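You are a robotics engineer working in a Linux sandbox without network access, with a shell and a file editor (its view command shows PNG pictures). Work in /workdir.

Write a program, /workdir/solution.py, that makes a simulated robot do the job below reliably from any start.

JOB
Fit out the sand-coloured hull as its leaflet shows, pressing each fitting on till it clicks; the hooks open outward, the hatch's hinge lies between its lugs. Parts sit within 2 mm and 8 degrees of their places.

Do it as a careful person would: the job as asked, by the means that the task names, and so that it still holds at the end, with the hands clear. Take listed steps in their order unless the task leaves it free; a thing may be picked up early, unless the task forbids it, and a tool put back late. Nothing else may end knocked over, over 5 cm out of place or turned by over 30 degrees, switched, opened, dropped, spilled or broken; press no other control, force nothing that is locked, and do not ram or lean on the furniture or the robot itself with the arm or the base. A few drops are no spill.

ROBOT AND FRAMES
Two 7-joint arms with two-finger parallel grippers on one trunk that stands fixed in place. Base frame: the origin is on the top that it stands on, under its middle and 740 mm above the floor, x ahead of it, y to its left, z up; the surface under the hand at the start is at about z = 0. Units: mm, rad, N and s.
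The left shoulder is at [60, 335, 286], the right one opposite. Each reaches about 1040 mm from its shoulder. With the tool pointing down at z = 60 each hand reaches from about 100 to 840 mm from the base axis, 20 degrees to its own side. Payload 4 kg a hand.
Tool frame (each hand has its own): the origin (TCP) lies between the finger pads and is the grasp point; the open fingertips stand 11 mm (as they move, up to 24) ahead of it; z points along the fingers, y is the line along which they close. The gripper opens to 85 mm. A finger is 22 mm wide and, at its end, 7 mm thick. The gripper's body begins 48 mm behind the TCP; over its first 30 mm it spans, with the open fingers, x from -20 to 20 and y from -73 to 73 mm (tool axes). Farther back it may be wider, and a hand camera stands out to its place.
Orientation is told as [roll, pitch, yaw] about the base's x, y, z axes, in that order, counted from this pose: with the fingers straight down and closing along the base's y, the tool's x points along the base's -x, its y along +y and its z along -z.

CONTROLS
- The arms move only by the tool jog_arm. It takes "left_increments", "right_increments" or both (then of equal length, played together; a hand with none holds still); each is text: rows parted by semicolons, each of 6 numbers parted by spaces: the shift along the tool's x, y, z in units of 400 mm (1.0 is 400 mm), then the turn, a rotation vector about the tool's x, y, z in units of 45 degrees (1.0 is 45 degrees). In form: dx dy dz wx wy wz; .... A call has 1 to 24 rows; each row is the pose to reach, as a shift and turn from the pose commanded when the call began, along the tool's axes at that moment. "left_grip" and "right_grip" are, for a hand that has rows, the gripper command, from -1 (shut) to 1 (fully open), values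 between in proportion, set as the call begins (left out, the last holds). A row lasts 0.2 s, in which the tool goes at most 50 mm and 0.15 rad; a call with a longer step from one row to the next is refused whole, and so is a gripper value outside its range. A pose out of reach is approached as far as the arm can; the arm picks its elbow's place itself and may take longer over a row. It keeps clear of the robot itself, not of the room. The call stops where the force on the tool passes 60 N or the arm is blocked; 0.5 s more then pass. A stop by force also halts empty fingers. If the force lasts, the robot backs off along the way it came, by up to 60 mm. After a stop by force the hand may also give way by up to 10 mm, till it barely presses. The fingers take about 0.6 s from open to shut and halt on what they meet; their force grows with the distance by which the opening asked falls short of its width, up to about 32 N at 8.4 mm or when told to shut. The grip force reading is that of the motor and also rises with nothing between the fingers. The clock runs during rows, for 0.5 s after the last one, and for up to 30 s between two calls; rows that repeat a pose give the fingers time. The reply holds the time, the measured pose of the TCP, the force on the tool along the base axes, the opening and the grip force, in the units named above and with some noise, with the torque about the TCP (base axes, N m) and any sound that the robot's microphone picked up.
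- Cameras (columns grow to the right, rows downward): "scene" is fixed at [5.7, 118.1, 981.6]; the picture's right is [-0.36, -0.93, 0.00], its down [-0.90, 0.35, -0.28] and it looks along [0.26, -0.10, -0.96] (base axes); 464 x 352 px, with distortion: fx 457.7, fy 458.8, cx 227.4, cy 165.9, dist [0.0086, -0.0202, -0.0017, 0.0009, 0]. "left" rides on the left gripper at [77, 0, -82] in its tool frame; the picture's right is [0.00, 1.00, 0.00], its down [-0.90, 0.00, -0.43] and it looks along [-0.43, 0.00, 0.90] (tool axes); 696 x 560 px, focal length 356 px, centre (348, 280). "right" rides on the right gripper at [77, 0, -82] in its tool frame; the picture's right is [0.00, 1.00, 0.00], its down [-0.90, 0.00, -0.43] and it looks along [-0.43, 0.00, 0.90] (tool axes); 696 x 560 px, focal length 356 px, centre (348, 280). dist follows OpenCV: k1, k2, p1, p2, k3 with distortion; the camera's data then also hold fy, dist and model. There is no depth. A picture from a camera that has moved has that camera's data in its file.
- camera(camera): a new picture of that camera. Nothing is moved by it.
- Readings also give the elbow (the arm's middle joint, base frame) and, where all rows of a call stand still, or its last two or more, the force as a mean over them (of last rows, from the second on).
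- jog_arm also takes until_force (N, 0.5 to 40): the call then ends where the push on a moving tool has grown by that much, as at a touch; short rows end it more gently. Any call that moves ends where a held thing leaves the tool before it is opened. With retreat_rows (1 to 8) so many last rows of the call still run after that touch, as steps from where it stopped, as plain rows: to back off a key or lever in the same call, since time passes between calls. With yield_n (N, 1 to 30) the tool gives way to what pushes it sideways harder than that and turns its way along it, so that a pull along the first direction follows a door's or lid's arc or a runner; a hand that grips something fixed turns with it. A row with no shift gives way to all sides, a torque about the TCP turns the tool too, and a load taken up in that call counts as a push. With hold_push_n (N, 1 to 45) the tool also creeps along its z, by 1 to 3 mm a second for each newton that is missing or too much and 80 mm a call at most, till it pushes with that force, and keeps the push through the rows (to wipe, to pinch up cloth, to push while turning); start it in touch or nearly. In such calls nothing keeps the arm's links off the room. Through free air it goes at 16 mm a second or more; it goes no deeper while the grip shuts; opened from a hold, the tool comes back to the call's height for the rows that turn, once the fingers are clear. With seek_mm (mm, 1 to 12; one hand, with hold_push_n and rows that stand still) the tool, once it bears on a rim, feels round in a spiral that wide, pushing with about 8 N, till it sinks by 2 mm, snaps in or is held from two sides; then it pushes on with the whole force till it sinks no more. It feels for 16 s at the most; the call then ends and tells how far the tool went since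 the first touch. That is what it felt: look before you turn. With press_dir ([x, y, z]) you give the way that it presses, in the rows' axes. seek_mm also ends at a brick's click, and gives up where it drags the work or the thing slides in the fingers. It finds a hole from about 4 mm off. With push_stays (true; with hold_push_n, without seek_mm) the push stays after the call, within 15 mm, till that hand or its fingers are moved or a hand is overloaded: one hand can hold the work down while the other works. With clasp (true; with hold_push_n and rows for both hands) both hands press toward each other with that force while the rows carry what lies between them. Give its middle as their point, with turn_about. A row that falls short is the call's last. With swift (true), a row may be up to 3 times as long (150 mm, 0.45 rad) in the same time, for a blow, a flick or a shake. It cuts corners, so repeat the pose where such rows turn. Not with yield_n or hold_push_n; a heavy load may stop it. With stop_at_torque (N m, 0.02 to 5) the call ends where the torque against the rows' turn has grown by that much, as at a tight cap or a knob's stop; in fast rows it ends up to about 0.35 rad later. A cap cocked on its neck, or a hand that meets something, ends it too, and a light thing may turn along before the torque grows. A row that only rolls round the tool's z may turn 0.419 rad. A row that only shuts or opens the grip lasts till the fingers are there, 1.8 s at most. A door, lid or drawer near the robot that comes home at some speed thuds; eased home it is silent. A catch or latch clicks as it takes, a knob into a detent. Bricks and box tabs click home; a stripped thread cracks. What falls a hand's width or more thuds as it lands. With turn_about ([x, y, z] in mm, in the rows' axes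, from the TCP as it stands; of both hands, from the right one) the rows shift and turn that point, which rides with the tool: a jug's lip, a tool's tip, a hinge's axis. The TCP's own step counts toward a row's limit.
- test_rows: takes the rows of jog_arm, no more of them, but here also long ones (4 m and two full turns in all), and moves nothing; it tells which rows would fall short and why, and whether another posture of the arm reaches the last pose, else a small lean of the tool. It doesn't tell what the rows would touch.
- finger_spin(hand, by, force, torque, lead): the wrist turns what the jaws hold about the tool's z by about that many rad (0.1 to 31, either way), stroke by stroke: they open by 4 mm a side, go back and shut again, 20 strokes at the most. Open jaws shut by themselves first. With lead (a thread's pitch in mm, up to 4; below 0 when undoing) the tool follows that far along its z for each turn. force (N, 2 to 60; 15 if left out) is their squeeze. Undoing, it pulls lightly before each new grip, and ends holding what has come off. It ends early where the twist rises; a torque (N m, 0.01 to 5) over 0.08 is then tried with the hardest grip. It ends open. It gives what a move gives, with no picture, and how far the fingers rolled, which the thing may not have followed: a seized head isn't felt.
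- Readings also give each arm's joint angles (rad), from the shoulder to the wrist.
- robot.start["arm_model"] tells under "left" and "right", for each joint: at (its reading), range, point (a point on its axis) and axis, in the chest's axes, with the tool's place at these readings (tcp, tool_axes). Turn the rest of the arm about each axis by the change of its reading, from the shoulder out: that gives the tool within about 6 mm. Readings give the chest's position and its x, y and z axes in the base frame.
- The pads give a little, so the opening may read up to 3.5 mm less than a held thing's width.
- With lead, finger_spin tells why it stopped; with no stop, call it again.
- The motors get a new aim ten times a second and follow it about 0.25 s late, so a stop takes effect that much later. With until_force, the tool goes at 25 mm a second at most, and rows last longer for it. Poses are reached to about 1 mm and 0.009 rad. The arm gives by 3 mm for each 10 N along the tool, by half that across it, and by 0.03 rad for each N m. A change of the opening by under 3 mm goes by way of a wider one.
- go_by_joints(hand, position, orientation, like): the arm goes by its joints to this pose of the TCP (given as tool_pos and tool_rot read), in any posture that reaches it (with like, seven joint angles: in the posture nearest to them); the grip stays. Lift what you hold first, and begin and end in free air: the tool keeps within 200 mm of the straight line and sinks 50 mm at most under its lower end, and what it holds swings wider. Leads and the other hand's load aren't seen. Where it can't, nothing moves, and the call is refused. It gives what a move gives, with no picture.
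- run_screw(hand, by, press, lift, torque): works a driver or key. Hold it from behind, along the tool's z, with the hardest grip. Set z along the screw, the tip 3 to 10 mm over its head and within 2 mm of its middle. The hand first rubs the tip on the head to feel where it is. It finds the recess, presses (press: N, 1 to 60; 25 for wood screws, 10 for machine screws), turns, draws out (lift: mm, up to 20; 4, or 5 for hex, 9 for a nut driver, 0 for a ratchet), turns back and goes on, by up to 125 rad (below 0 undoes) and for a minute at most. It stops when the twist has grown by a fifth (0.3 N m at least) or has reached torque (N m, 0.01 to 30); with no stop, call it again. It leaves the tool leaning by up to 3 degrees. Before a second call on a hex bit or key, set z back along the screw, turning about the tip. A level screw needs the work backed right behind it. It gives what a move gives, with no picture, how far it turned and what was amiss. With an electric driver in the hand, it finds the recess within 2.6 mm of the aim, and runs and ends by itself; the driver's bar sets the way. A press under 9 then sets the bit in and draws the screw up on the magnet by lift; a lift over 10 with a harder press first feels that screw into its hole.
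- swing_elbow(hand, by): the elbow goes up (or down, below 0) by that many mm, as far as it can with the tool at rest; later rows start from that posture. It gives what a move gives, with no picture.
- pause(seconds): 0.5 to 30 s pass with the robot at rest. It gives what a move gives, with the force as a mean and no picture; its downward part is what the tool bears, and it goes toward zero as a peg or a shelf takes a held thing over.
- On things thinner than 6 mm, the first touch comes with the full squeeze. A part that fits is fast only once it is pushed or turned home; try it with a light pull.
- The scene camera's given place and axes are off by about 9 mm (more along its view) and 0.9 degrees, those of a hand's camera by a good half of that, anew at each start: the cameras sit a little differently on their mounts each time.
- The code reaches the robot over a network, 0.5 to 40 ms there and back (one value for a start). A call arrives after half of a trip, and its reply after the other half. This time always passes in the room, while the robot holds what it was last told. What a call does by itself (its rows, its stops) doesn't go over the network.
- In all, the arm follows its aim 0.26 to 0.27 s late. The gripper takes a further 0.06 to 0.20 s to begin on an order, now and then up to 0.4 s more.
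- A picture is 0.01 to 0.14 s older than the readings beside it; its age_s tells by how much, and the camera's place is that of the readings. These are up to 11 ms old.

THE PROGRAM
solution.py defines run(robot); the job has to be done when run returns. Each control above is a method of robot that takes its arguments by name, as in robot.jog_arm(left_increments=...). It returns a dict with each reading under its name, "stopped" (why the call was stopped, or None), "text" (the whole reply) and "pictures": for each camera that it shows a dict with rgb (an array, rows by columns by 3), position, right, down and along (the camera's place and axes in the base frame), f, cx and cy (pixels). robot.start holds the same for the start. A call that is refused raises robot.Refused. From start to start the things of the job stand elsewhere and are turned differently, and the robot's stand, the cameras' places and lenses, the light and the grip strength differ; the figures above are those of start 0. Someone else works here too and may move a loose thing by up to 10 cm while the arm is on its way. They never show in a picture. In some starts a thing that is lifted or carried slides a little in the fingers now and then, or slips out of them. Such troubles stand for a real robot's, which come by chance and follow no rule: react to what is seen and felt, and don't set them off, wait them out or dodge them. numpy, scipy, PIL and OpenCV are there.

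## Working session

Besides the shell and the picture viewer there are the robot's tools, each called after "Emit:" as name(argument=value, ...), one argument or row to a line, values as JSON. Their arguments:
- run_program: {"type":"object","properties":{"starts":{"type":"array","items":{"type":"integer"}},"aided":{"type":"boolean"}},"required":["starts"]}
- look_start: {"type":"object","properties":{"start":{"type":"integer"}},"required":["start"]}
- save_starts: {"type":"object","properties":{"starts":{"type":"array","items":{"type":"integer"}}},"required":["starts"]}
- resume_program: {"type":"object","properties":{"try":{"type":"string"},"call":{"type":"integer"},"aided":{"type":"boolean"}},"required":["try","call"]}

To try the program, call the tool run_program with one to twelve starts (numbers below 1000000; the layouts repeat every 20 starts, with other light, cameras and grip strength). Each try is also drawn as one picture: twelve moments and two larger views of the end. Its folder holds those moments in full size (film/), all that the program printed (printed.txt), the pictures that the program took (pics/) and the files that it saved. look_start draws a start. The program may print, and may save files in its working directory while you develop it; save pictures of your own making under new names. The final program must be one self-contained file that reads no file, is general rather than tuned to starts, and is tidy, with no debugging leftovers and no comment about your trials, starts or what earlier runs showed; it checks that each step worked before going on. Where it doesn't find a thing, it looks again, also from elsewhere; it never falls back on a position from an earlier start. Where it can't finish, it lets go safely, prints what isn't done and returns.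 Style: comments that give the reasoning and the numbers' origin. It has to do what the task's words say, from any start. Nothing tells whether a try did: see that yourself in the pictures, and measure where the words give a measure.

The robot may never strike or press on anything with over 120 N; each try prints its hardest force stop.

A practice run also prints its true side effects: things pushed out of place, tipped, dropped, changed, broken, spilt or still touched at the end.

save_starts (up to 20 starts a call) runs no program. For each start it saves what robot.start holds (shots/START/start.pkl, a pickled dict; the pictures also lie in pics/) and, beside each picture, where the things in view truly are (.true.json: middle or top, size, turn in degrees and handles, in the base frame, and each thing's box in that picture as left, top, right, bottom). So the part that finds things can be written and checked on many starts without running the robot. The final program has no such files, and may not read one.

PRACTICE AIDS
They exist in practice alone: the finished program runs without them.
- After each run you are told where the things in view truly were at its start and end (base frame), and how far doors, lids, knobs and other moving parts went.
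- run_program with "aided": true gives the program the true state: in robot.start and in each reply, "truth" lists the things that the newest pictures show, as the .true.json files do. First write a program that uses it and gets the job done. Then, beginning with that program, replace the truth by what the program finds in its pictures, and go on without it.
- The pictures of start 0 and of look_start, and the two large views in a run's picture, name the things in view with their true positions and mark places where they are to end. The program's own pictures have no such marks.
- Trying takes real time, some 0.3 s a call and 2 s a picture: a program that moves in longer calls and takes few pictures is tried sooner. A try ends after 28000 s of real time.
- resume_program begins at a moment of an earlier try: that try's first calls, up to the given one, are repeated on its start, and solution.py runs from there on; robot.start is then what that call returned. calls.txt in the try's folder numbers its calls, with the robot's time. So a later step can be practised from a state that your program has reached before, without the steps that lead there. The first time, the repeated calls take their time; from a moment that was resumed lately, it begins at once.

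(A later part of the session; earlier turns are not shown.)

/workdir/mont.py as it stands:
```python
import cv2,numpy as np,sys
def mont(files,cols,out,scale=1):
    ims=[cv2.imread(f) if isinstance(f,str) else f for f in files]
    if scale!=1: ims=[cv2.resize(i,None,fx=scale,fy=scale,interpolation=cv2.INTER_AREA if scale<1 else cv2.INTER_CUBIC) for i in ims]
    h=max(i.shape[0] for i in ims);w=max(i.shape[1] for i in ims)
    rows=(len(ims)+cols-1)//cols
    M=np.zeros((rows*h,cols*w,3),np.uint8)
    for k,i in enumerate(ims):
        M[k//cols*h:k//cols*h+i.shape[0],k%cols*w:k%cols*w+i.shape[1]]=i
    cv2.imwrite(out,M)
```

View /workdir/v/scenes.png

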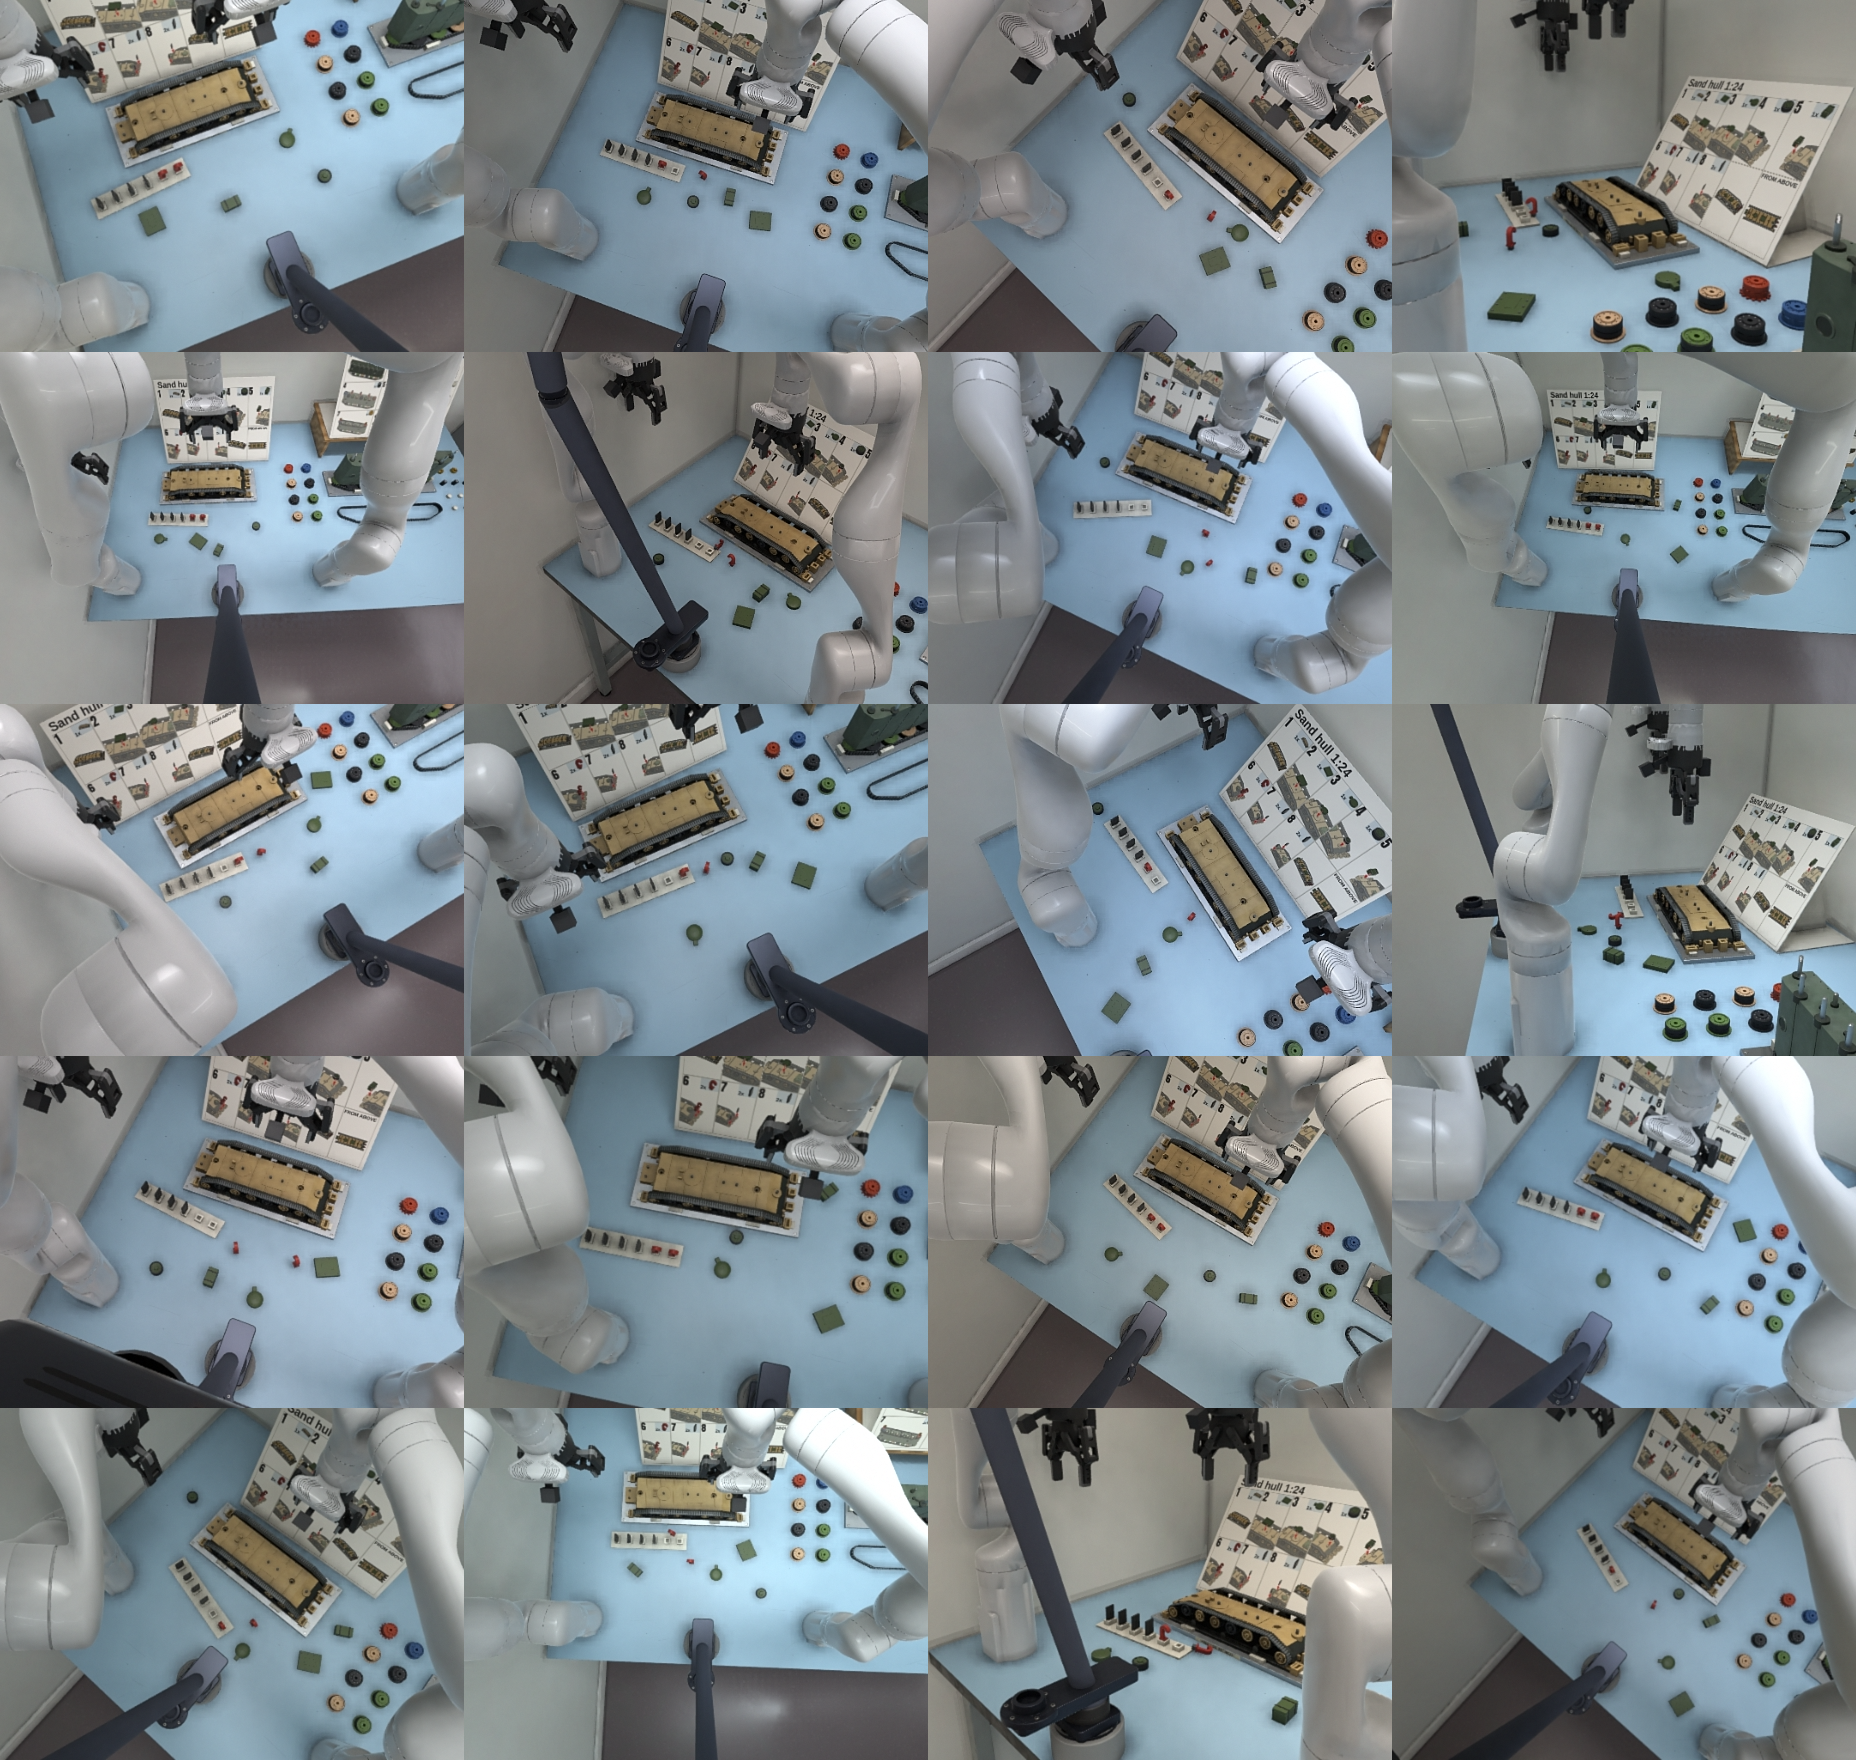

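View /workdir/v/r0.png

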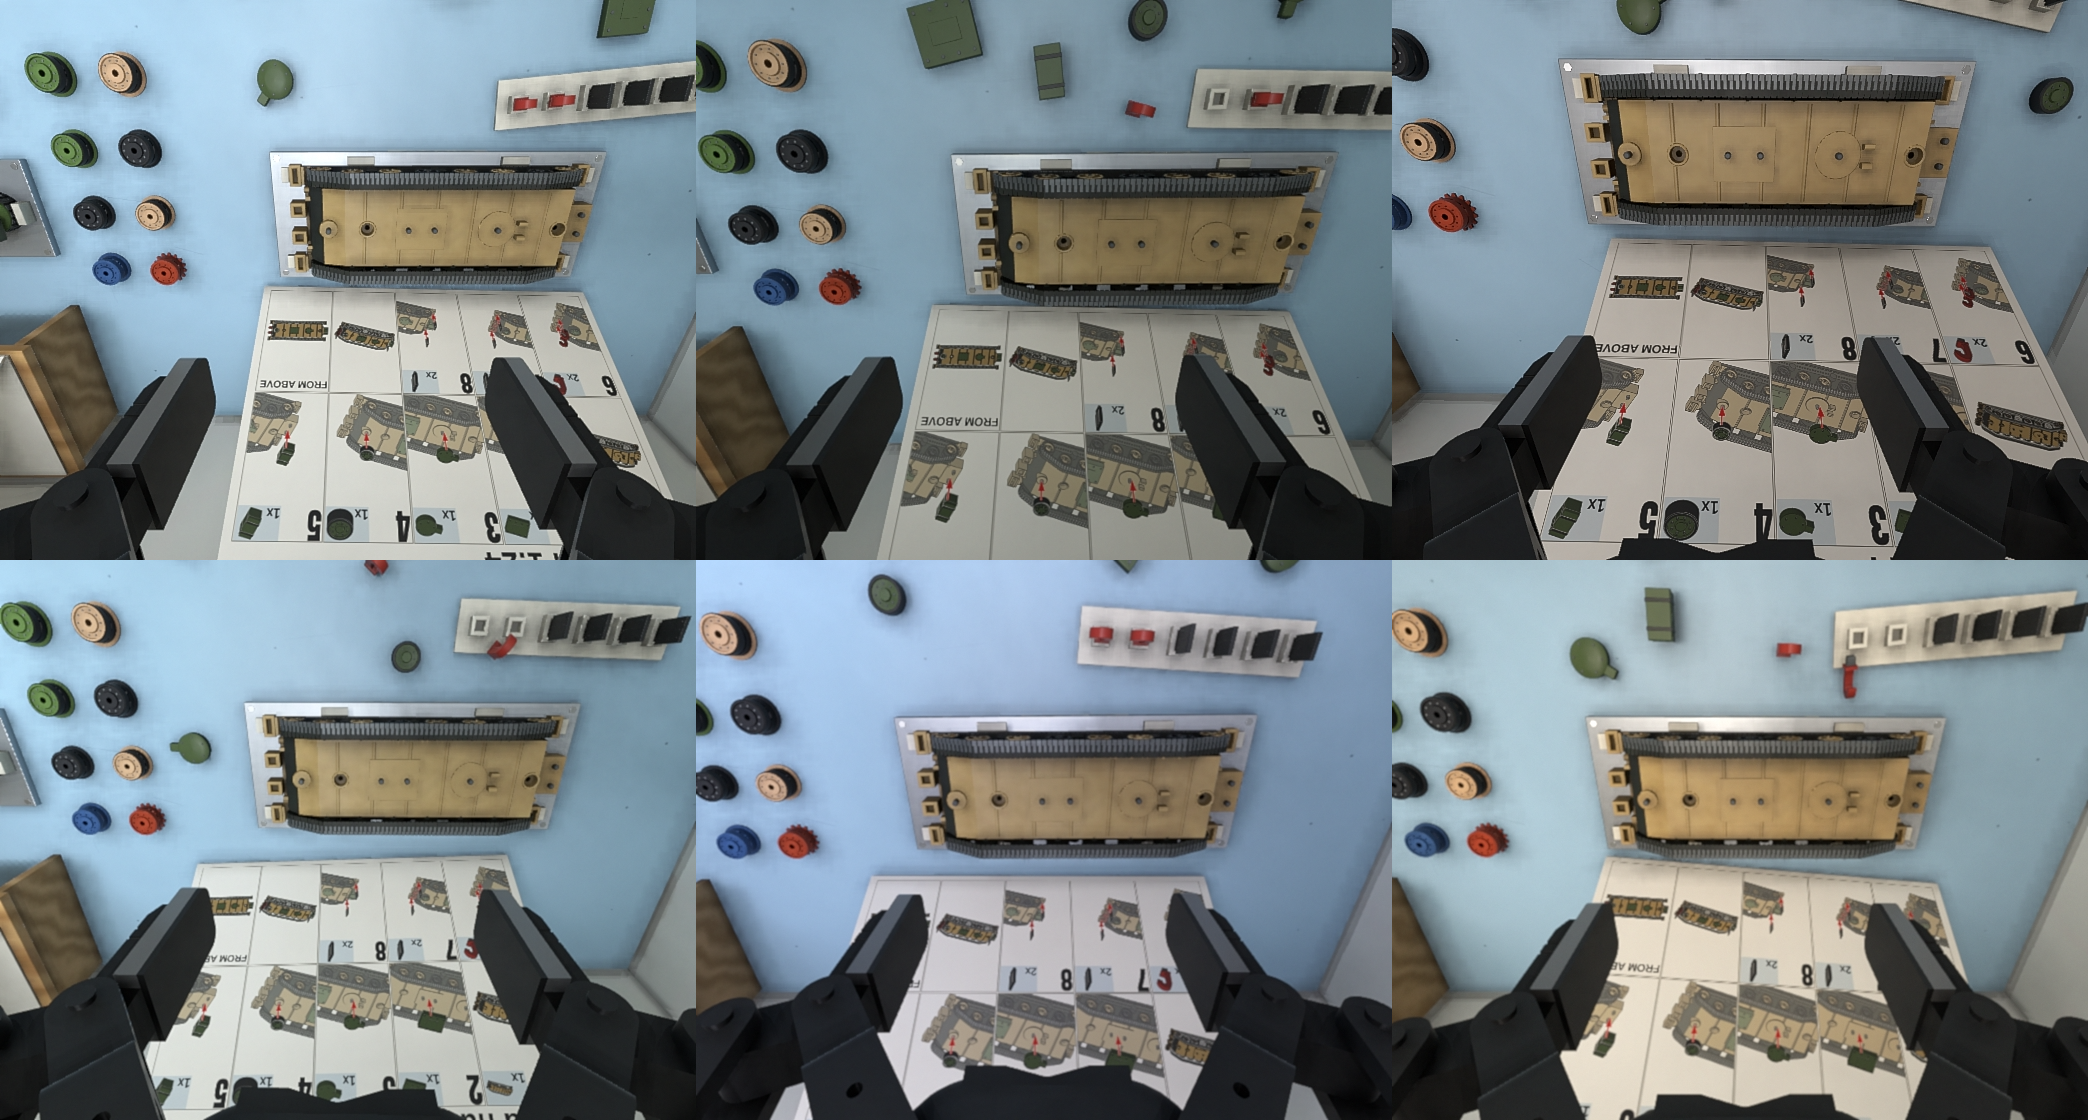

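```bash
cd /workdir; grep -E "^[0-9]|hook" v/truth.txt | cut -c1-90; grep -E "flap" v/truth.txt | awk '{print $6,$NF}' | sort | uniq -c;  grep -E "spare|armour|hatch|stowage" v/truth.txt | sort | awk '{print $2,$4,$5,$6,$NF}' | tr '\n' ';'
```

```text
0 [376.2, 264.3, 349.9] [374.0, -38.8, 348.4] [0.1, -0.2, 285.8] [  5.7 118.1 981.6]
    large tow hook [290.0, 170.0, 26.0] [21.0, 12.0, 38.0] -85.0 0
    large tow hook [293.0, 134.0, 26.0] [21.0, 12.0, 38.0] -85.0 0
1 [344.5, 420.2, 371.5] [376.0, 10.9, 294.8] [0.0, 0.1, 286.0] [ 24.8  40.5 957.3]
    large tow hook [294.0, 202.0, 26.0] [21.0, 12.0, 38.0] -91.0 0
    large tow hook [302.0, 99.0, 19.0] [21.0, 12.0, 38.0] 76.0 0
2 [278.8, 365.7, 308.0] [452.1, 83.9, 296.4] [0.1, -0.1, 285.8] [111.3  59.6 941.4]
    large tow hook [288.0, 66.0, 19.0] [21.0, 12.0, 38.0] 8.0 0
    large tow hook [260.0, 159.0, 26.0] [21.0, 12.0, 38.0] -100.0 0
3 [407.1, 359.9, 283.6] [376.1, -8.9, 347.0] [-0.1, -0.1, 285.6] [  66.4 -704.8  317.2]
    large tow hook [285.0, 143.0, 24.0] [21.0, 12.0, 38.0] 144.0 0
    large tow hook [218.0, 16.0, 19.0] [21.0, 12.0, 38.0] 51.0 0
4 [278.9, 365.8, 263.1] [375.0, 30.0, 301.4] [0.2, -0.1, 285.7] [-93.3  -2.4 792.7]
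    large tow hook [271.0, 115.0, 26.0] [21.0, 12.0, 38.0] -94.0 0
    large tow hook [268.0, 79.0, 26.0] [21.0, 12.0, 38.0] -94.0 0
5 [273.4, 369.8, 338.9] [374.9, 32.3, 308.2] [0.1, -0.2, 285.9] [-393.3 -432.4 1006.5]
    large tow hook [278.0, 78.0, 19.0] [21.0, 12.0, 38.0] 88.0 0
    large tow hook [302.0, 140.0, 13.0] [21.0, 12.0, 38.0] 6.0 107
6 [233.0, 295.3, 319.5] [375.7, -21.8, 273.2] [0.0, 0.0, 285.8] [-13.2 -43.8 972.1]
    large tow hook [204.0, -100.0, 19.0] [21.0, 12.0, 38.0] 154.0 0
    large tow hook [277.0, -60.0, 19.0] [21.0, 12.0, 38.0] 87.0 0
7 [297.0, 351.0, 302.0] [373.1, 47.4, 308.6] [0.1, 0.1, 285.9] [-92.1   4.2 793.7]
    large tow hook [242.0, 160.0, 26.0] [21.0, 12.0, 38.0] -94.0 0
    large tow hook [240.0, 124.0, 26.0] [21.0, 12.0, 38.0] -94.0 0
8 [396.0, 371.9, 300.0] [375.2, 28.4, 291.4] [0.0, 0.1, 285.7] [100.6 253.6 979.1]
    large tow hook [276.0, 54.0, 19.0] [21.0, 12.0, 38.0] -126.0 0
    large tow hook [284.0, 114.0, 26.0] [21.0, 12.0, 38.0] -97.0 0
9 [258.2, 273.7, 281.3] [373.7, -42.1, 370.2] [0.1, -0.1, 285.7] [ 15.  161.1 900.5]
    large tow hook [267.0, 15.0, 19.0] [21.0, 12.0, 38.0] -41.0 0
    large tow hook [277.0, 67.0, 26.0] [21.0, 12.0, 38.0] -92.0 0
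10 [441.4, 484.7, 310.6] [376.5, 5.1, 339.4] [0.1, 0.0, 286.0] [113.2  89.6 980.3]
    large tow hook [271.0, 367.0, 26.0] [21.0, 12.0, 38.0] -86.0 0
    large tow hook [298.0, 215.0, 19.0] [21.0, 12.0, 38.0] -162.0 0
11 [398.3, 369.6, 335.2] [373.7, 43.8, 271.4] [-0.1, -0.0, 285.9] [  90.5 -985.6  496.7]
    large tow hook [238.0, 66.0, 19.0] [21.0, 12.0, 38.0] 38.0 0
    large tow hook [238.0, 133.0, 5.0] [21.0, 12.0, 38.0] 117.0 94
12 [278.8, 365.6, 346.3] [374.1, 40.1, 309.4] [-0.1, 0.0, 285.7] [-92.  -26.3 964.1]
    large tow hook [255.0, -60.0, 19.0] [21.0, 12.0, 38.0] 40.0 0
    large tow hook [239.0, 74.0, 19.0] [21.0, 12.0, 38.0] 25.0 0
13 [414.0, 470.5, 344.3] [373.2, 49.4, 333.0] [-0.1, 0.0, 286.0] [ 70.1 157.4 992.1]
    large tow hook [252.0, 265.0, 26.0] [21.0, 12.0, 38.0] -90.0 0
    large tow hook [251.0, 229.0, 26.0] [21.0, 12.0, 38.0] -90.0 0
14 [302.7, 346.1, 356.8] [375.8, -13.7, 295.5] [0.0, 0.2, 285.8] [ 20.6 -30.5 951.7]
    large tow hook [258.0, 133.0, 26.0] [21.0, 12.0, 38.0] -103.0 0
    large tow hook [250.0, 98.0, 26.0] [21.0, 12.0, 38.0] -103.0 0
15 [291.2, 355.9, 302.3] [375.7, 16.4, 291.9] [0.2, -0.2, 285.7] [-25.7 -82.3 969.7]
    large tow hook [274.0, 179.0, 26.0] [21.0, 12.0, 38.0] -79.0 0
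    large tow hook [280.0, 144.0, 26.0] [21.0, 12.0, 38.0] -79.0 0
16 [203.9, 316.0, 339.9] [376.1, 10.7, 281.5] [0.2, -0.2, 285.8] [ 17.3 -66.6 971.4]
    large tow hook [183.0, -11.0, 19.0] [21.0, 12.0, 38.0] -106.0 0
    large tow hook [129.0, 42.0, 26.0] [21.0, 12.0, 38.0] -105.0 0
17 [366.3, 278.1, 343.4] [373.3, -48.8, 303.9] [0.0, -0.1, 285.7] [ 105.5   29.6 1020. ]
    large tow hook [231.0, 40.0, 19.0] [21.0, 12.0, 38.0] 88.0 0
    large tow hook [310.0, 96.0, 24.0] [21.0, 12.0, 38.0] 66.0 0
18 [205.4, 314.9, 311.0] [368.7, 74.3, 320.3] [-0.0, -0.0, 285.8] [-312.  -479.4  459.8]
    large tow hook [278.0, 138.0, 26.0] [21.0, 12.0, 38.0] -83.0 0
    large tow hook [315.0, 75.0, 7.0] [21.0, 12.0, 38.0] 27.0 98
19 [396.7, 371.7, 297.9] [376.3, -2.0, 314.5] [0.0, -0.2, 285.7] [  2.7 -51.  981.7]
    large tow hook [228.0, 156.0, 26.0] [21.0, 12.0, 38.0] -109.0 0
    large tow hook [228.0, 7.0, 19.0] [21.0, 12.0, 38.0] 15.0 0
     80 27.0] 0
armour [115.0, 30.0, 5.0] 0;armour [162.0, -179.0, 5.0] 0;armour [164.0, -179.0, 5.0] 0;armour [172.0, -50.0, 5.0] 0;armour [177.0, -172.0, 5.0] 0;armour [182.0, -111.0, 5.0] 0;armour [187.0, 97.0, 5.0] 0;armour [192.0, 47.0, 5.0] 0;armour [199.0, -167.0, 5.0] 0;armour [206.0, 228.0, 5.0] 0;armour [223.0, 1.0, 5.0] 0;armour [242.0, -69.0, 5.0] 0;armour [271.0, -120.0, 5.0] 0;armour [271.0, -129.0, 5.0] 0;armour [289.0, -122.0, 5.0] 0;armour [333.0, -180.0, 5.0] 0;armour [367.0, -185.0, 5.0] 0;armour [441.0, -191.0, 5.0] 0;armour [51.0, 128.0, 5.0] 0;armour [74.0, -206.0, 5.0] 0;hatch [114.0, -30.0, 6.0] 0;hatch [129.0, 169.0, 6.0] 0;hatch [132.0, -113.0, 6.0] 0;hatch [144.0, 103.0, 6.0] 0;hatch [151.0, -2.0, 6.0] 0;hatch [161.0, 61.0, 6.0] 0;hatch [163.0, 52.0, 6.0] 0;hatch [168.0, 190.0, 6.0] 0;hatch [170.0, -51.0, 6.0] 0;hatch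 [202.0, -35.0, 6.0] 0;hatch [202.0, 231.0, 6.0] 0;hatch [205.0, 18.0, 6.0] 0;hatch [210.0, 219.0, 6.0] 0;hatch [242.0, 204.0, 6.0] 0;hatch [244.0, 125.0, 6.0] 0;hatch [274.0, -106.0, 6.0] 0;hatch [274.0, -117.0, 6.0] 0;hatch [289.0, -109.0, 6.0] 0;hatch [300.0, 4.0, 6.0] 0;hatch [390.0, -196.0, 6.0] 0;spare [135.0, 224.0, 7.0] 0;spare [149.0, -165.0, 7.0] 0;spare [160.0, 227.0, 7.0] 0;spare [163.0, -157.0, 7.0] 0;spare [193.0, 113.0, 7.0] 0;spare [212.0, -70.0, 7.0] 0;spare [214.0, 192.0, 7.0] 0;spare [216.0, -11.0, 7.0] 0;spare [233.0, 100.0, 7.0] 0;spare [235.0, -113.0, 7.0] 0;spare [242.0, 576.0, 7.0] 0;spare [244.0, -69.0, 7.0] 0;spare [271.0, -39.0, 7.0] 0;spare [295.0, 50.0, 7.0] 0;spare [300.0, -26.0, 7.0] 0;spare [315.0, 105.0, 7.0] 0;spare [317.0, 178.0, 7.0] 0;spare [342.0, 325.0, 7.0] 0;spare [359.0, 288.0, 7.0] 0;spare [366.0, 374.0, 7.0] 0;stowage [142.0, 112.0, 11.0] 0;stowage [149.0, 175.0, 11.0] 0;stowage [149.0, 26.0, 11.0] 0;stowage [158.0, 103.0, 11.0] 0;stowage [178.0, -56.0, 11.0] 0;stowage [179.0, 56.0, 11.0] 0;stowage [201.0, 198.0, 11.0] 0;stowage [202.0, -86.0, 11.0] 0;stowage [213.0, -179.0, 11.0] 0;stowage [222.0, -215.0, 11.0] 0;stowage [230.0, -193.0, 11.0] 0;stowage [235.0, -97.0, 11.0] 0;stowage [251.0, -40.0, 11.0] 0;stowage [256.0, -143.0, 11.0] 0;stowage [269.0, -99.0, 11.0] 0;stowage [272.0, 19.0, 11.0] 0;stowage [294.0, -140.0, 11.0] 0;stowage [308.0, -186.0, 11.0] 0;stowage [363.0, -176.0, 11.0] 0;stowage [452.0, -75.0, 11.0] 0;
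```

Emit:
look_start(
  start=5,
)

```text
time_s: 0.0
left_tool_pos: [273.4, 369.8, 338.9]
left_tool_rot: [0.0, 0.0, 0.0]
left_ft_force: [-0.2, -0.5, 0.1]
left_wrist_torque: [-0.04, -0.01, -0.03]
left_grip_width: 85.0
left_grasp_force: 0.1
left_joint angles: [-1.063, -0.283, -0.607, 1.932, -0.161, 1.445, -2.646]
left_elbow: [-6.8, 227.5, 685.2]
right_tool_pos: [374.9, 32.3, 308.2]
right_tool_rot: [0.0, 0.0, 0.0]
right_ft_force: [0.8, 0.0, -0.6]
right_wrist_torque: [0.01, 0.0, 0.01]
right_grip_width: 85.3
right_grasp_force: 0.1
right_joint angles: [0.867, 0.415, 0.023, 1.325, -0.009, 1.401, 2.297]
right_elbow: [174.9, -205.4, 673.0]
chest position: [0.1, -0.2, 285.9]
chest axes: [[1.0, -0.0002, 0.0], [0.0002, 1.0, 0.0], [0.0, 0.0, 1.0]]
pictures: runs/002_start5/pics/000_scene.png, runs/002_start5/pics/000_right.png, runs/002_start5/pics/000_left.png
```

View /workdir/runs/002_start5/pics/000_right.png

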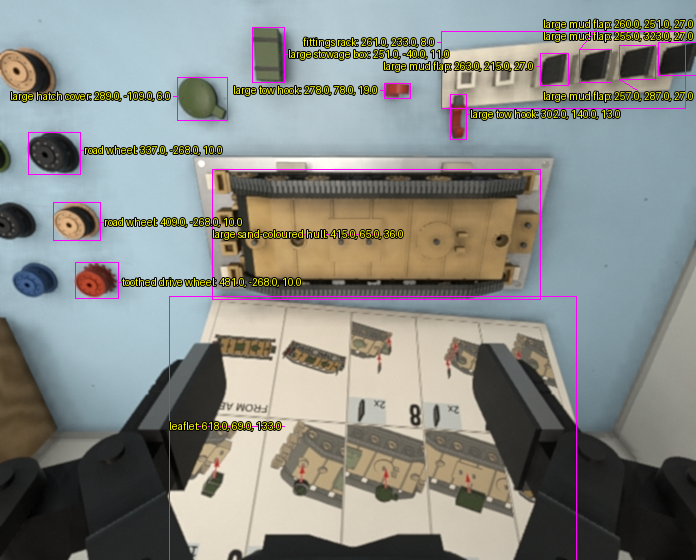

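```bash
cd /workdir; cat > lib0.py <<'E'
import numpy as np, cv2, pickle, json
from scipy.spatial.transform import Rotation as Rot
R0=np.diag([-1.,1,-1])
def rpy(r,p,y): return Rot.from_euler('xyz',[r,p,y]).as_matrix()@R0
class Bot:
    def __init__(s,robot):
        s.r=robot; s.last=robot.start; s.n=0; s.log=[]
    def pose(s,h):
        return np.array(s.last[h+'_tool_pos'],float), rpy(*s.last[h+'_tool_rot'])
    def jog(s,**k):
        s.last=s.r.jog_arm(**k); return s.last
    def rows(s,h,poses):
        p,R=s.pose(h)
        out=[]
        for q,Q in poses:
            d=R.T@(np.array(q)-p)/400; w=Rot.from_matrix(R.T@Q).as_rotvec()/(np.pi/4)
            out.append(' '.join('%.6f'%v for v in (*d,*w)))
        return ';'.join(out)
    def move(s,h,q,Q=None,grip=None,step=40,**k):
        while True:
            p,R=s.pose(h)
            if Q is None: Q=R
            q=np.array(q,float)
            w=Rot.from_matrix(R.T@Q).as_rotvec()
            n=max(1,int(np.ceil(max(np.linalg.norm(q-p)/step,np.linalg.norm(w)/0.13))))
            poses=[(p+(q-p)*i/n,R@Rot.from_rotvec(w*i/n).as_matrix()) for i in range(1,min(n,24)+1)]
            a={h+'_increments':s.rows(h,poses)}
            if grip is not None: a[h+'_grip']=grip
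            r=s.jog(**a,**k)
            if r['stopped']: print('stopped',r['stopped'])
            if n<=24 or r['stopped']: return r
    def grip(s,h,g):
        return s.jog(**{h+'_increments':'0 0 0 0 0 0',h+'_grip':g})
    def shot(s,h,tag=''):
        r=s.r.camera(camera=h)
        s.log.append((tag,r)); pickle.dump(s.log,open('log.pkl','wb'))
        return r
    def look(s,h,at,dist,tilt=0.,yaw=0.,tag='',roll=0.):
        # camera axis through `at`; tilt = angle of the tool from straight down
        Q=rpy(roll,tilt,yaw)
        along=Q@np.array([-.43,0,.903]); c=np.array(at)-along*dist
        q=c-Q@np.array([77,0,-82.])
        s.move(h,q,Q)
        print(tag,q.round(),s.last[h+'_tool_pos'],s.last[h+'_tool_rot'])
        return s.shot(h,tag)
E
cat lib0.py > solution.py; cat >> solution.py <<'E'
def run(robot):
    b=Bot(robot)
    print([a for a in dir(robot) if not a.startswith('_')])
    r=b.move('left',[300,430,350],rpy(0,0,0))
    print(r['text']); print({k:v for k,v in r.items() if k not in('pictures','text')}); print(list(r['pictures']))
    for y in (-60,60,180):
        for (x,z) in ((560,200),(500,90)):
            b.look('right',[x+30,y,z],230,tilt=-0.45,tag='leaf')
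    print(b.last['text'])
    b.move('right',[350,0,250],rpy(0,0,0))
    for y in (-70,30,130,210):
        b.look('right',[400,y,50],170,tilt=0.2,tag='hull')
    b.move('right',[300,200,200],rpy(0,0,0))
    for at in ([290,150,20],[283,260,20],[206,228,5],[179,56,10],[274,-117,5],[163,-157,7]):
        b.look('right',at,170,tilt=0.0,tag='part')
E
```

```text
(no output)
```

Emit:
run_program(
  starts=[0],
  aided=true,
)

```text
start 0: the program ran to its end; ended at 35 s after 35 calls; force stops 0; side effects: none; picture: runs/003_start0/film.png
truly, at the start (base frame, mm): large mud flap middle [277.0, 317.0, 27.0], turned -85.0 degrees; large mud flap middle [280.0, 281.0, 27.0], turned -85.0 degrees; large mud flap middle [283.0, 246.0, 27.0], turned -85.0 degrees; large mud flap middle [286.0, 210.0, 27.0], turned -85.0 degrees; large tow hook middle [290.0, 170.0, 26.0], turned -85.0 degrees; large tow hook middle [293.0, 134.0, 26.0], turned -85.0 degrees; large spare wheel middle [163.0, -157.0, 7.0], turned 144.0 degrees; large armour plate middle [206.0, 228.0, 5.0], turned -176.0 degrees; large hatch cover middle [274.0, -117.0, 6.0], turned 142.0 degrees; large stowage box middle [179.0, 56.0, 11.0], turned -175.0 degrees; large sand-coloured hull middle [415.0, 65.0, 36.0], turned -90.0 degrees; fittings rack middle [285.0, 228.0, 8.0], turned -85.0 degrees; leaflet middle [606.0, 59.0, 133.0], turned -91.0 degrees; road wheel middle [409.0, -268.0, 10.0], turned -90.0 degrees; road wheel middle [337.0, -268.0, 10.0], turned -90.0 degrees; toothed drive wheel middle [481.0, -268.0, 10.0], turned -90.0 degrees
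truly, at the end (base frame, mm): large mud flap middle [277.0, 317.0, 27.0], turned -85.0 degrees; large mud flap middle [280.0, 281.0, 27.0], turned -85.0 degrees; large mud flap middle [283.0, 246.0, 27.0], turned -85.0 degrees; large mud flap middle [286.0, 210.0, 27.0], turned -85.0 degrees; large tow hook middle [290.0, 170.0, 26.0], turned -85.0 degrees; large tow hook middle [293.0, 134.0, 26.0], turned -85.0 degrees; large spare wheel middle [163.0, -157.0, 7.0], turned 144.0 degrees; large armour plate middle [206.0, 228.0, 5.0], turned -176.0 degrees; large hatch cover middle [274.0, -117.0, 6.0], turned 142.0 degrees; large stowage box middle [179.0, 56.0, 11.0], turned -175.0 degrees; road wheel middle [265.0, -268.0, 10.0], turned -90.0 degrees; road wheel middle [337.0, -268.0, 10.0], turned -90.0 degrees; road wheel middle [265.0, -340.0, 10.0], turned -90.0 degrees; road wheel middle [337.0, -340.0, 10.0], turned -90.0 degrees; road wheel middle [409.0, -268.0, 10.0], turned -90.0 degrees; road wheel middle [409.0, -340.0, 10.0], turned -90.0 degrees
t': 0, 'foot_top_z': [0.0, 265.0]}, {'name': 'fittings rack', 'centre': [285.0, 228.0, 8.0], 'size': [220.0, 48.0, 15.0], 'yaw': -85.0, 'tilt': 0, 'foot_top_z': [0.0, 15.0]}, {'name': 'road wheel', 'centre': [409.0, -268.0, 10.0], 'size': [41.0, 41.0, 20.0], 'yaw': -90.0, 'tilt': 0, 'foot_top_z': [0.0, 20.0]}, {'name': 'road wheel', 'centre': [337.0, -268.0, 10.0], 'size': [41.0, 41.0, 20.0], 'yaw': -90.0, 'tilt': 0, 'foot_top_z': [0.0, 20.0]}, {'name': 'toothed drive wheel', 'centre': [481.0, -268.0, 10.0], 'size': [41.0, 41.0, 20.0], 'yaw': -90.0, 'tilt': 0, 'foot_top_z': [0.0, 20.0]}]}
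[]
leaf [516. -60. 304.] [517.1, -59.5, 304.6] [0.005, -0.447, -0.002]
leaf [456. -60. 194.] [452.5, -63.0, 192.0] [-0.007, -0.452, 0.002]
leaf [516.  60. 304.] [516.5, 62.8, 305.7] [0.003, -0.454, 0.0]
leaf [456.  60. 194.] [455.3, 58.7, 192.6] [0.005, -0.454, -0.002]
leaf [516. 180. 304.] [520.6, 182.5, 300.0] [-0.009, -0.443, 0.003]
leaf [456. 180. 194.] [453.3, 180.7, 196.2] [0.001, -0.45, -0.002]
time_s: 11.8
left_tool_pos: [338.3, 347.9, 348.6]
left_tool_rot: [0.007, 0.007, 0.002]
left_ft_force: [0.0, 0.2, -0.4]
left_wrist_torque: [0.01, -0.02, 0.01]
left_grip_width: 85.3
left_grasp_force: 0.1
left_joint angles: [0.874, -0.141, 0.817, 1.815, 0.11, 1.433, 3.06]
left_elbow: [30.2, 377.2, 702.5]
right_tool_pos: [453.3, 180.7, 196.2]
right_tool_rot: [0.001, -0.45, -0.002]
right_ft_force: [-0.4, 0.0, 0.5]
right_wrist_torque: [-0.03, -0.04, 0.02]
right_grip_width: 85.4
right_grasp_force: 0.0
right_joint angles: [1.121, 0.735, 0.04, 1.236, 0.443, 0.998, 1.838]
right_elbow: [186.9, -79.9, 597.6]
right joints allow a turn about the tool's z of: [5.76, -1.396]
chest position: [0.1, -0.2, 285.8]
chest axes: [[1.0, 0.0, 0.0], [0.0, 1.0, 0.0], [0.0, 0.0, 1.0]]
hardest press of base, trunk or arm so far: 36 N
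stops so far: 1
hull [418. -70. 119.] [422.2, -73.7, 118.5] [-0.009, 0.204, -0.004]
hull [418.  30. 119.] [418.1, 31.2, 121.4] [-0.004, 0.197, -0.003]
hull [418. 130. 119.] [416.2, 129.4, 117.6] [-0.004, 0.199, -0.003]
hull [418. 210. 119.] [418.2, 208.0, 122.7] [0.005, 0.202, 0.005]
part [294. 150.  92.] [294.5, 147.9, 89.0] [0.003, 0.002, -0.002]
part [287. 260.  92.] [286.4, 262.2, 89.0] [-0.014, -0.005, -0.002]
part [210. 228.  77.] [220.5, 233.2, 79.8] [0.011, 0.002, 0.0]
part [183.  56.  82.] [185.3, 53.4, 81.2] [0.002, 0.0, 0.002]
part [ 278. -117.   77.] [276.7, -114.9, 78.0] [0.003, 0.002, 0.002]
part [ 167. -157.   79.] [183.6, -152.3, 77.1] [-0.011, 0.001, 0.002]
```

```bash
cd /workdir; ls runs/003_start0 runs/003_start0/pics | head -40; cut -c1-600 runs/003_start0/printed.txt | head -40; cut -c1-250 runs/003_start0/calls.txt | head -12; python3 -c "
from mont import *
import pickle
L=pickle.load(open('runs/003_start0/log.pkl','rb'))
ims=[r['pictures']['right']['rgb'][::-1,::-1,::-1] for t,r in L if t=='leaf']
mont([ims[i] for i in (4,2,0,5,3,1)],3,'v/a.png')
ims=[r['pictures']['right']['rgb'][:,:,::-1] for t,r in L if t=='hull']
mont(ims,2,'v/b.png')
ims=[r['pictures']['right']['rgb'][:,:,::-1] for t,r in L if t=='part']
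mont(ims,3,'v/c.png')
"
```

```text
runs/003_start0:
calls.txt
film
film.png
log.pkl
pics
printed.txt
solution.py

runs/003_start0/pics:
000_left.json
000_left.png
000_right.json
000_right.png
000_scene.json
000_scene.png
003_right.json
003_right.png
006_right.json
006_right.png
008_right.json
008_right.png
010_right.json
010_right.png
012_right.json
012_right.png
015_right.json
015_right.png
018_right.json
018_right.png
020_right.json
020_right.png
023_right.json
023_right.png
025_right.json
025_right.png
028_right.json
028_right.png
031_right.json
031_right.png
['Refused', 'start']
stopped stopped in row 4 (left hand): the arm was blocked (upper arm on something outside); the commanded pose is now the measured one
time_s: 2.3
left_tool_pos: [338.4, 348.6, 348.6]
left_tool_rot: [0.007, 0.006, 0.003]
left_ft_force: [0.9, -0.7, -0.4]
left_wrist_torque: [0.05, 0.0, 0.01]
left_grip_width: 85.3
left_grasp_force: 0.0
left_joint angles: [0.874, -0.141, 0.82, 1.813, 0.11, 1.433, 3.063]
left_elbow: [28.3, 376.6, 705.0]
right_tool_pos: [374.0, -38.6, 348.5]
right_tool_rot: [0.0, 0.0, 0.0]
right_ft_force: [-0.2, -0.6, 0.2]
right_wrist_torque: [-0.01, 0.02, 0.04]
right_grip_width: 85.4
right_grasp_force: 0.1
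right_joint angles: [0.707, 0.281, -0.054, 1.395, 0.016, 1.468, 2.382]
right_elbow: [152.3, -258.2, 688.5]
left joints allow a turn about the tool's z of: [0.0, -6.109]
the left upper arm leant on something, up to 38 N
chest position: [0.1, -0.2, 285.8]
chest axes: [[1.0, 0.0, 0.0], [0.0, 1.0, 0.0], [0.0, 0.0, 1.0]]
hardest press of base, trunk or arm so far: 36 N
stops so far: 1
stopped in row 4 (left hand): the arm was blocked (upper arm on something outside); the commanded pose is now the measured one
{'stopped': 'stopped in row 4 (left hand): the arm was blocked (upper arm on something outside); the commanded pose is now the measured one', 'time_s': 2.3, 'left_tool_pos': [338.4, 348.6, 348.6], 'left_tool_rot': [0.007, 0.006, 0.003], 'left_ft_force': [0.9, -0.7, -0.4], 'left_wrist_torque': [0.05, 0.0, 0.01], 'left_grip_width': 85.3, 'left_grasp_force': 0.0, 'left_joint angles': [0.874, -0.141, 0.82, 1.813, 0.11, 1.433, 3.063], 'left_elbow': [28.3, 376.6, 705.0], 'right_tool_pos': [374.0, -38.6, 348.5], 'right_tool_rot': [0.0, 0.0, 0.0], 'right_ft_force': [-0.2, -0.6, 0.2], 'right_wrist_torq
[]
leaf [516. -60. 304.] [517.1, -59.5, 304.6] [0.005, -0.447, -0.002]
leaf [456. -60. 194.] [452.5, -63.0, 192.0] [-0.007, -0.452, 0.002]
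leaf [516.  60. 304.] [516.5, 62.8, 305.7] [0.003, -0.454, 0.0]
leaf [456.  60. 194.] [455.3, 58.7, 192.6] [0.005, -0.454, -0.002]
leaf [516. 180. 304.] [520.6, 182.5, 300.0] [-0.009, -0.443, 0.003]
leaf [456. 180. 194.] [453.3, 180.7, 196.2] [0.001, -0.45, -0.002]
time_s: 11.8
left_tool_pos: [338.3, 347.9, 348.6]
left_tool_rot: [0.007, 0.007, 0.002]
left_ft_force: [0.0, 0.2, -0.4]
left_wrist_torque: [0.01, -0.02, 0.01]
left_grip_width: 85.3
1 2.3 s jog_arm
2 3.8 s jog_arm
3 3.8 s camera
4 5.4 s jog_arm
5 5.4 s camera
6 7.2 s jog_arm
7 7.2 s camera
8 8.6 s jog_arm
9 8.6 s camera
10 10.4 s jog_arm
11 10.4 s camera
12 11.8 s jog_arm
```

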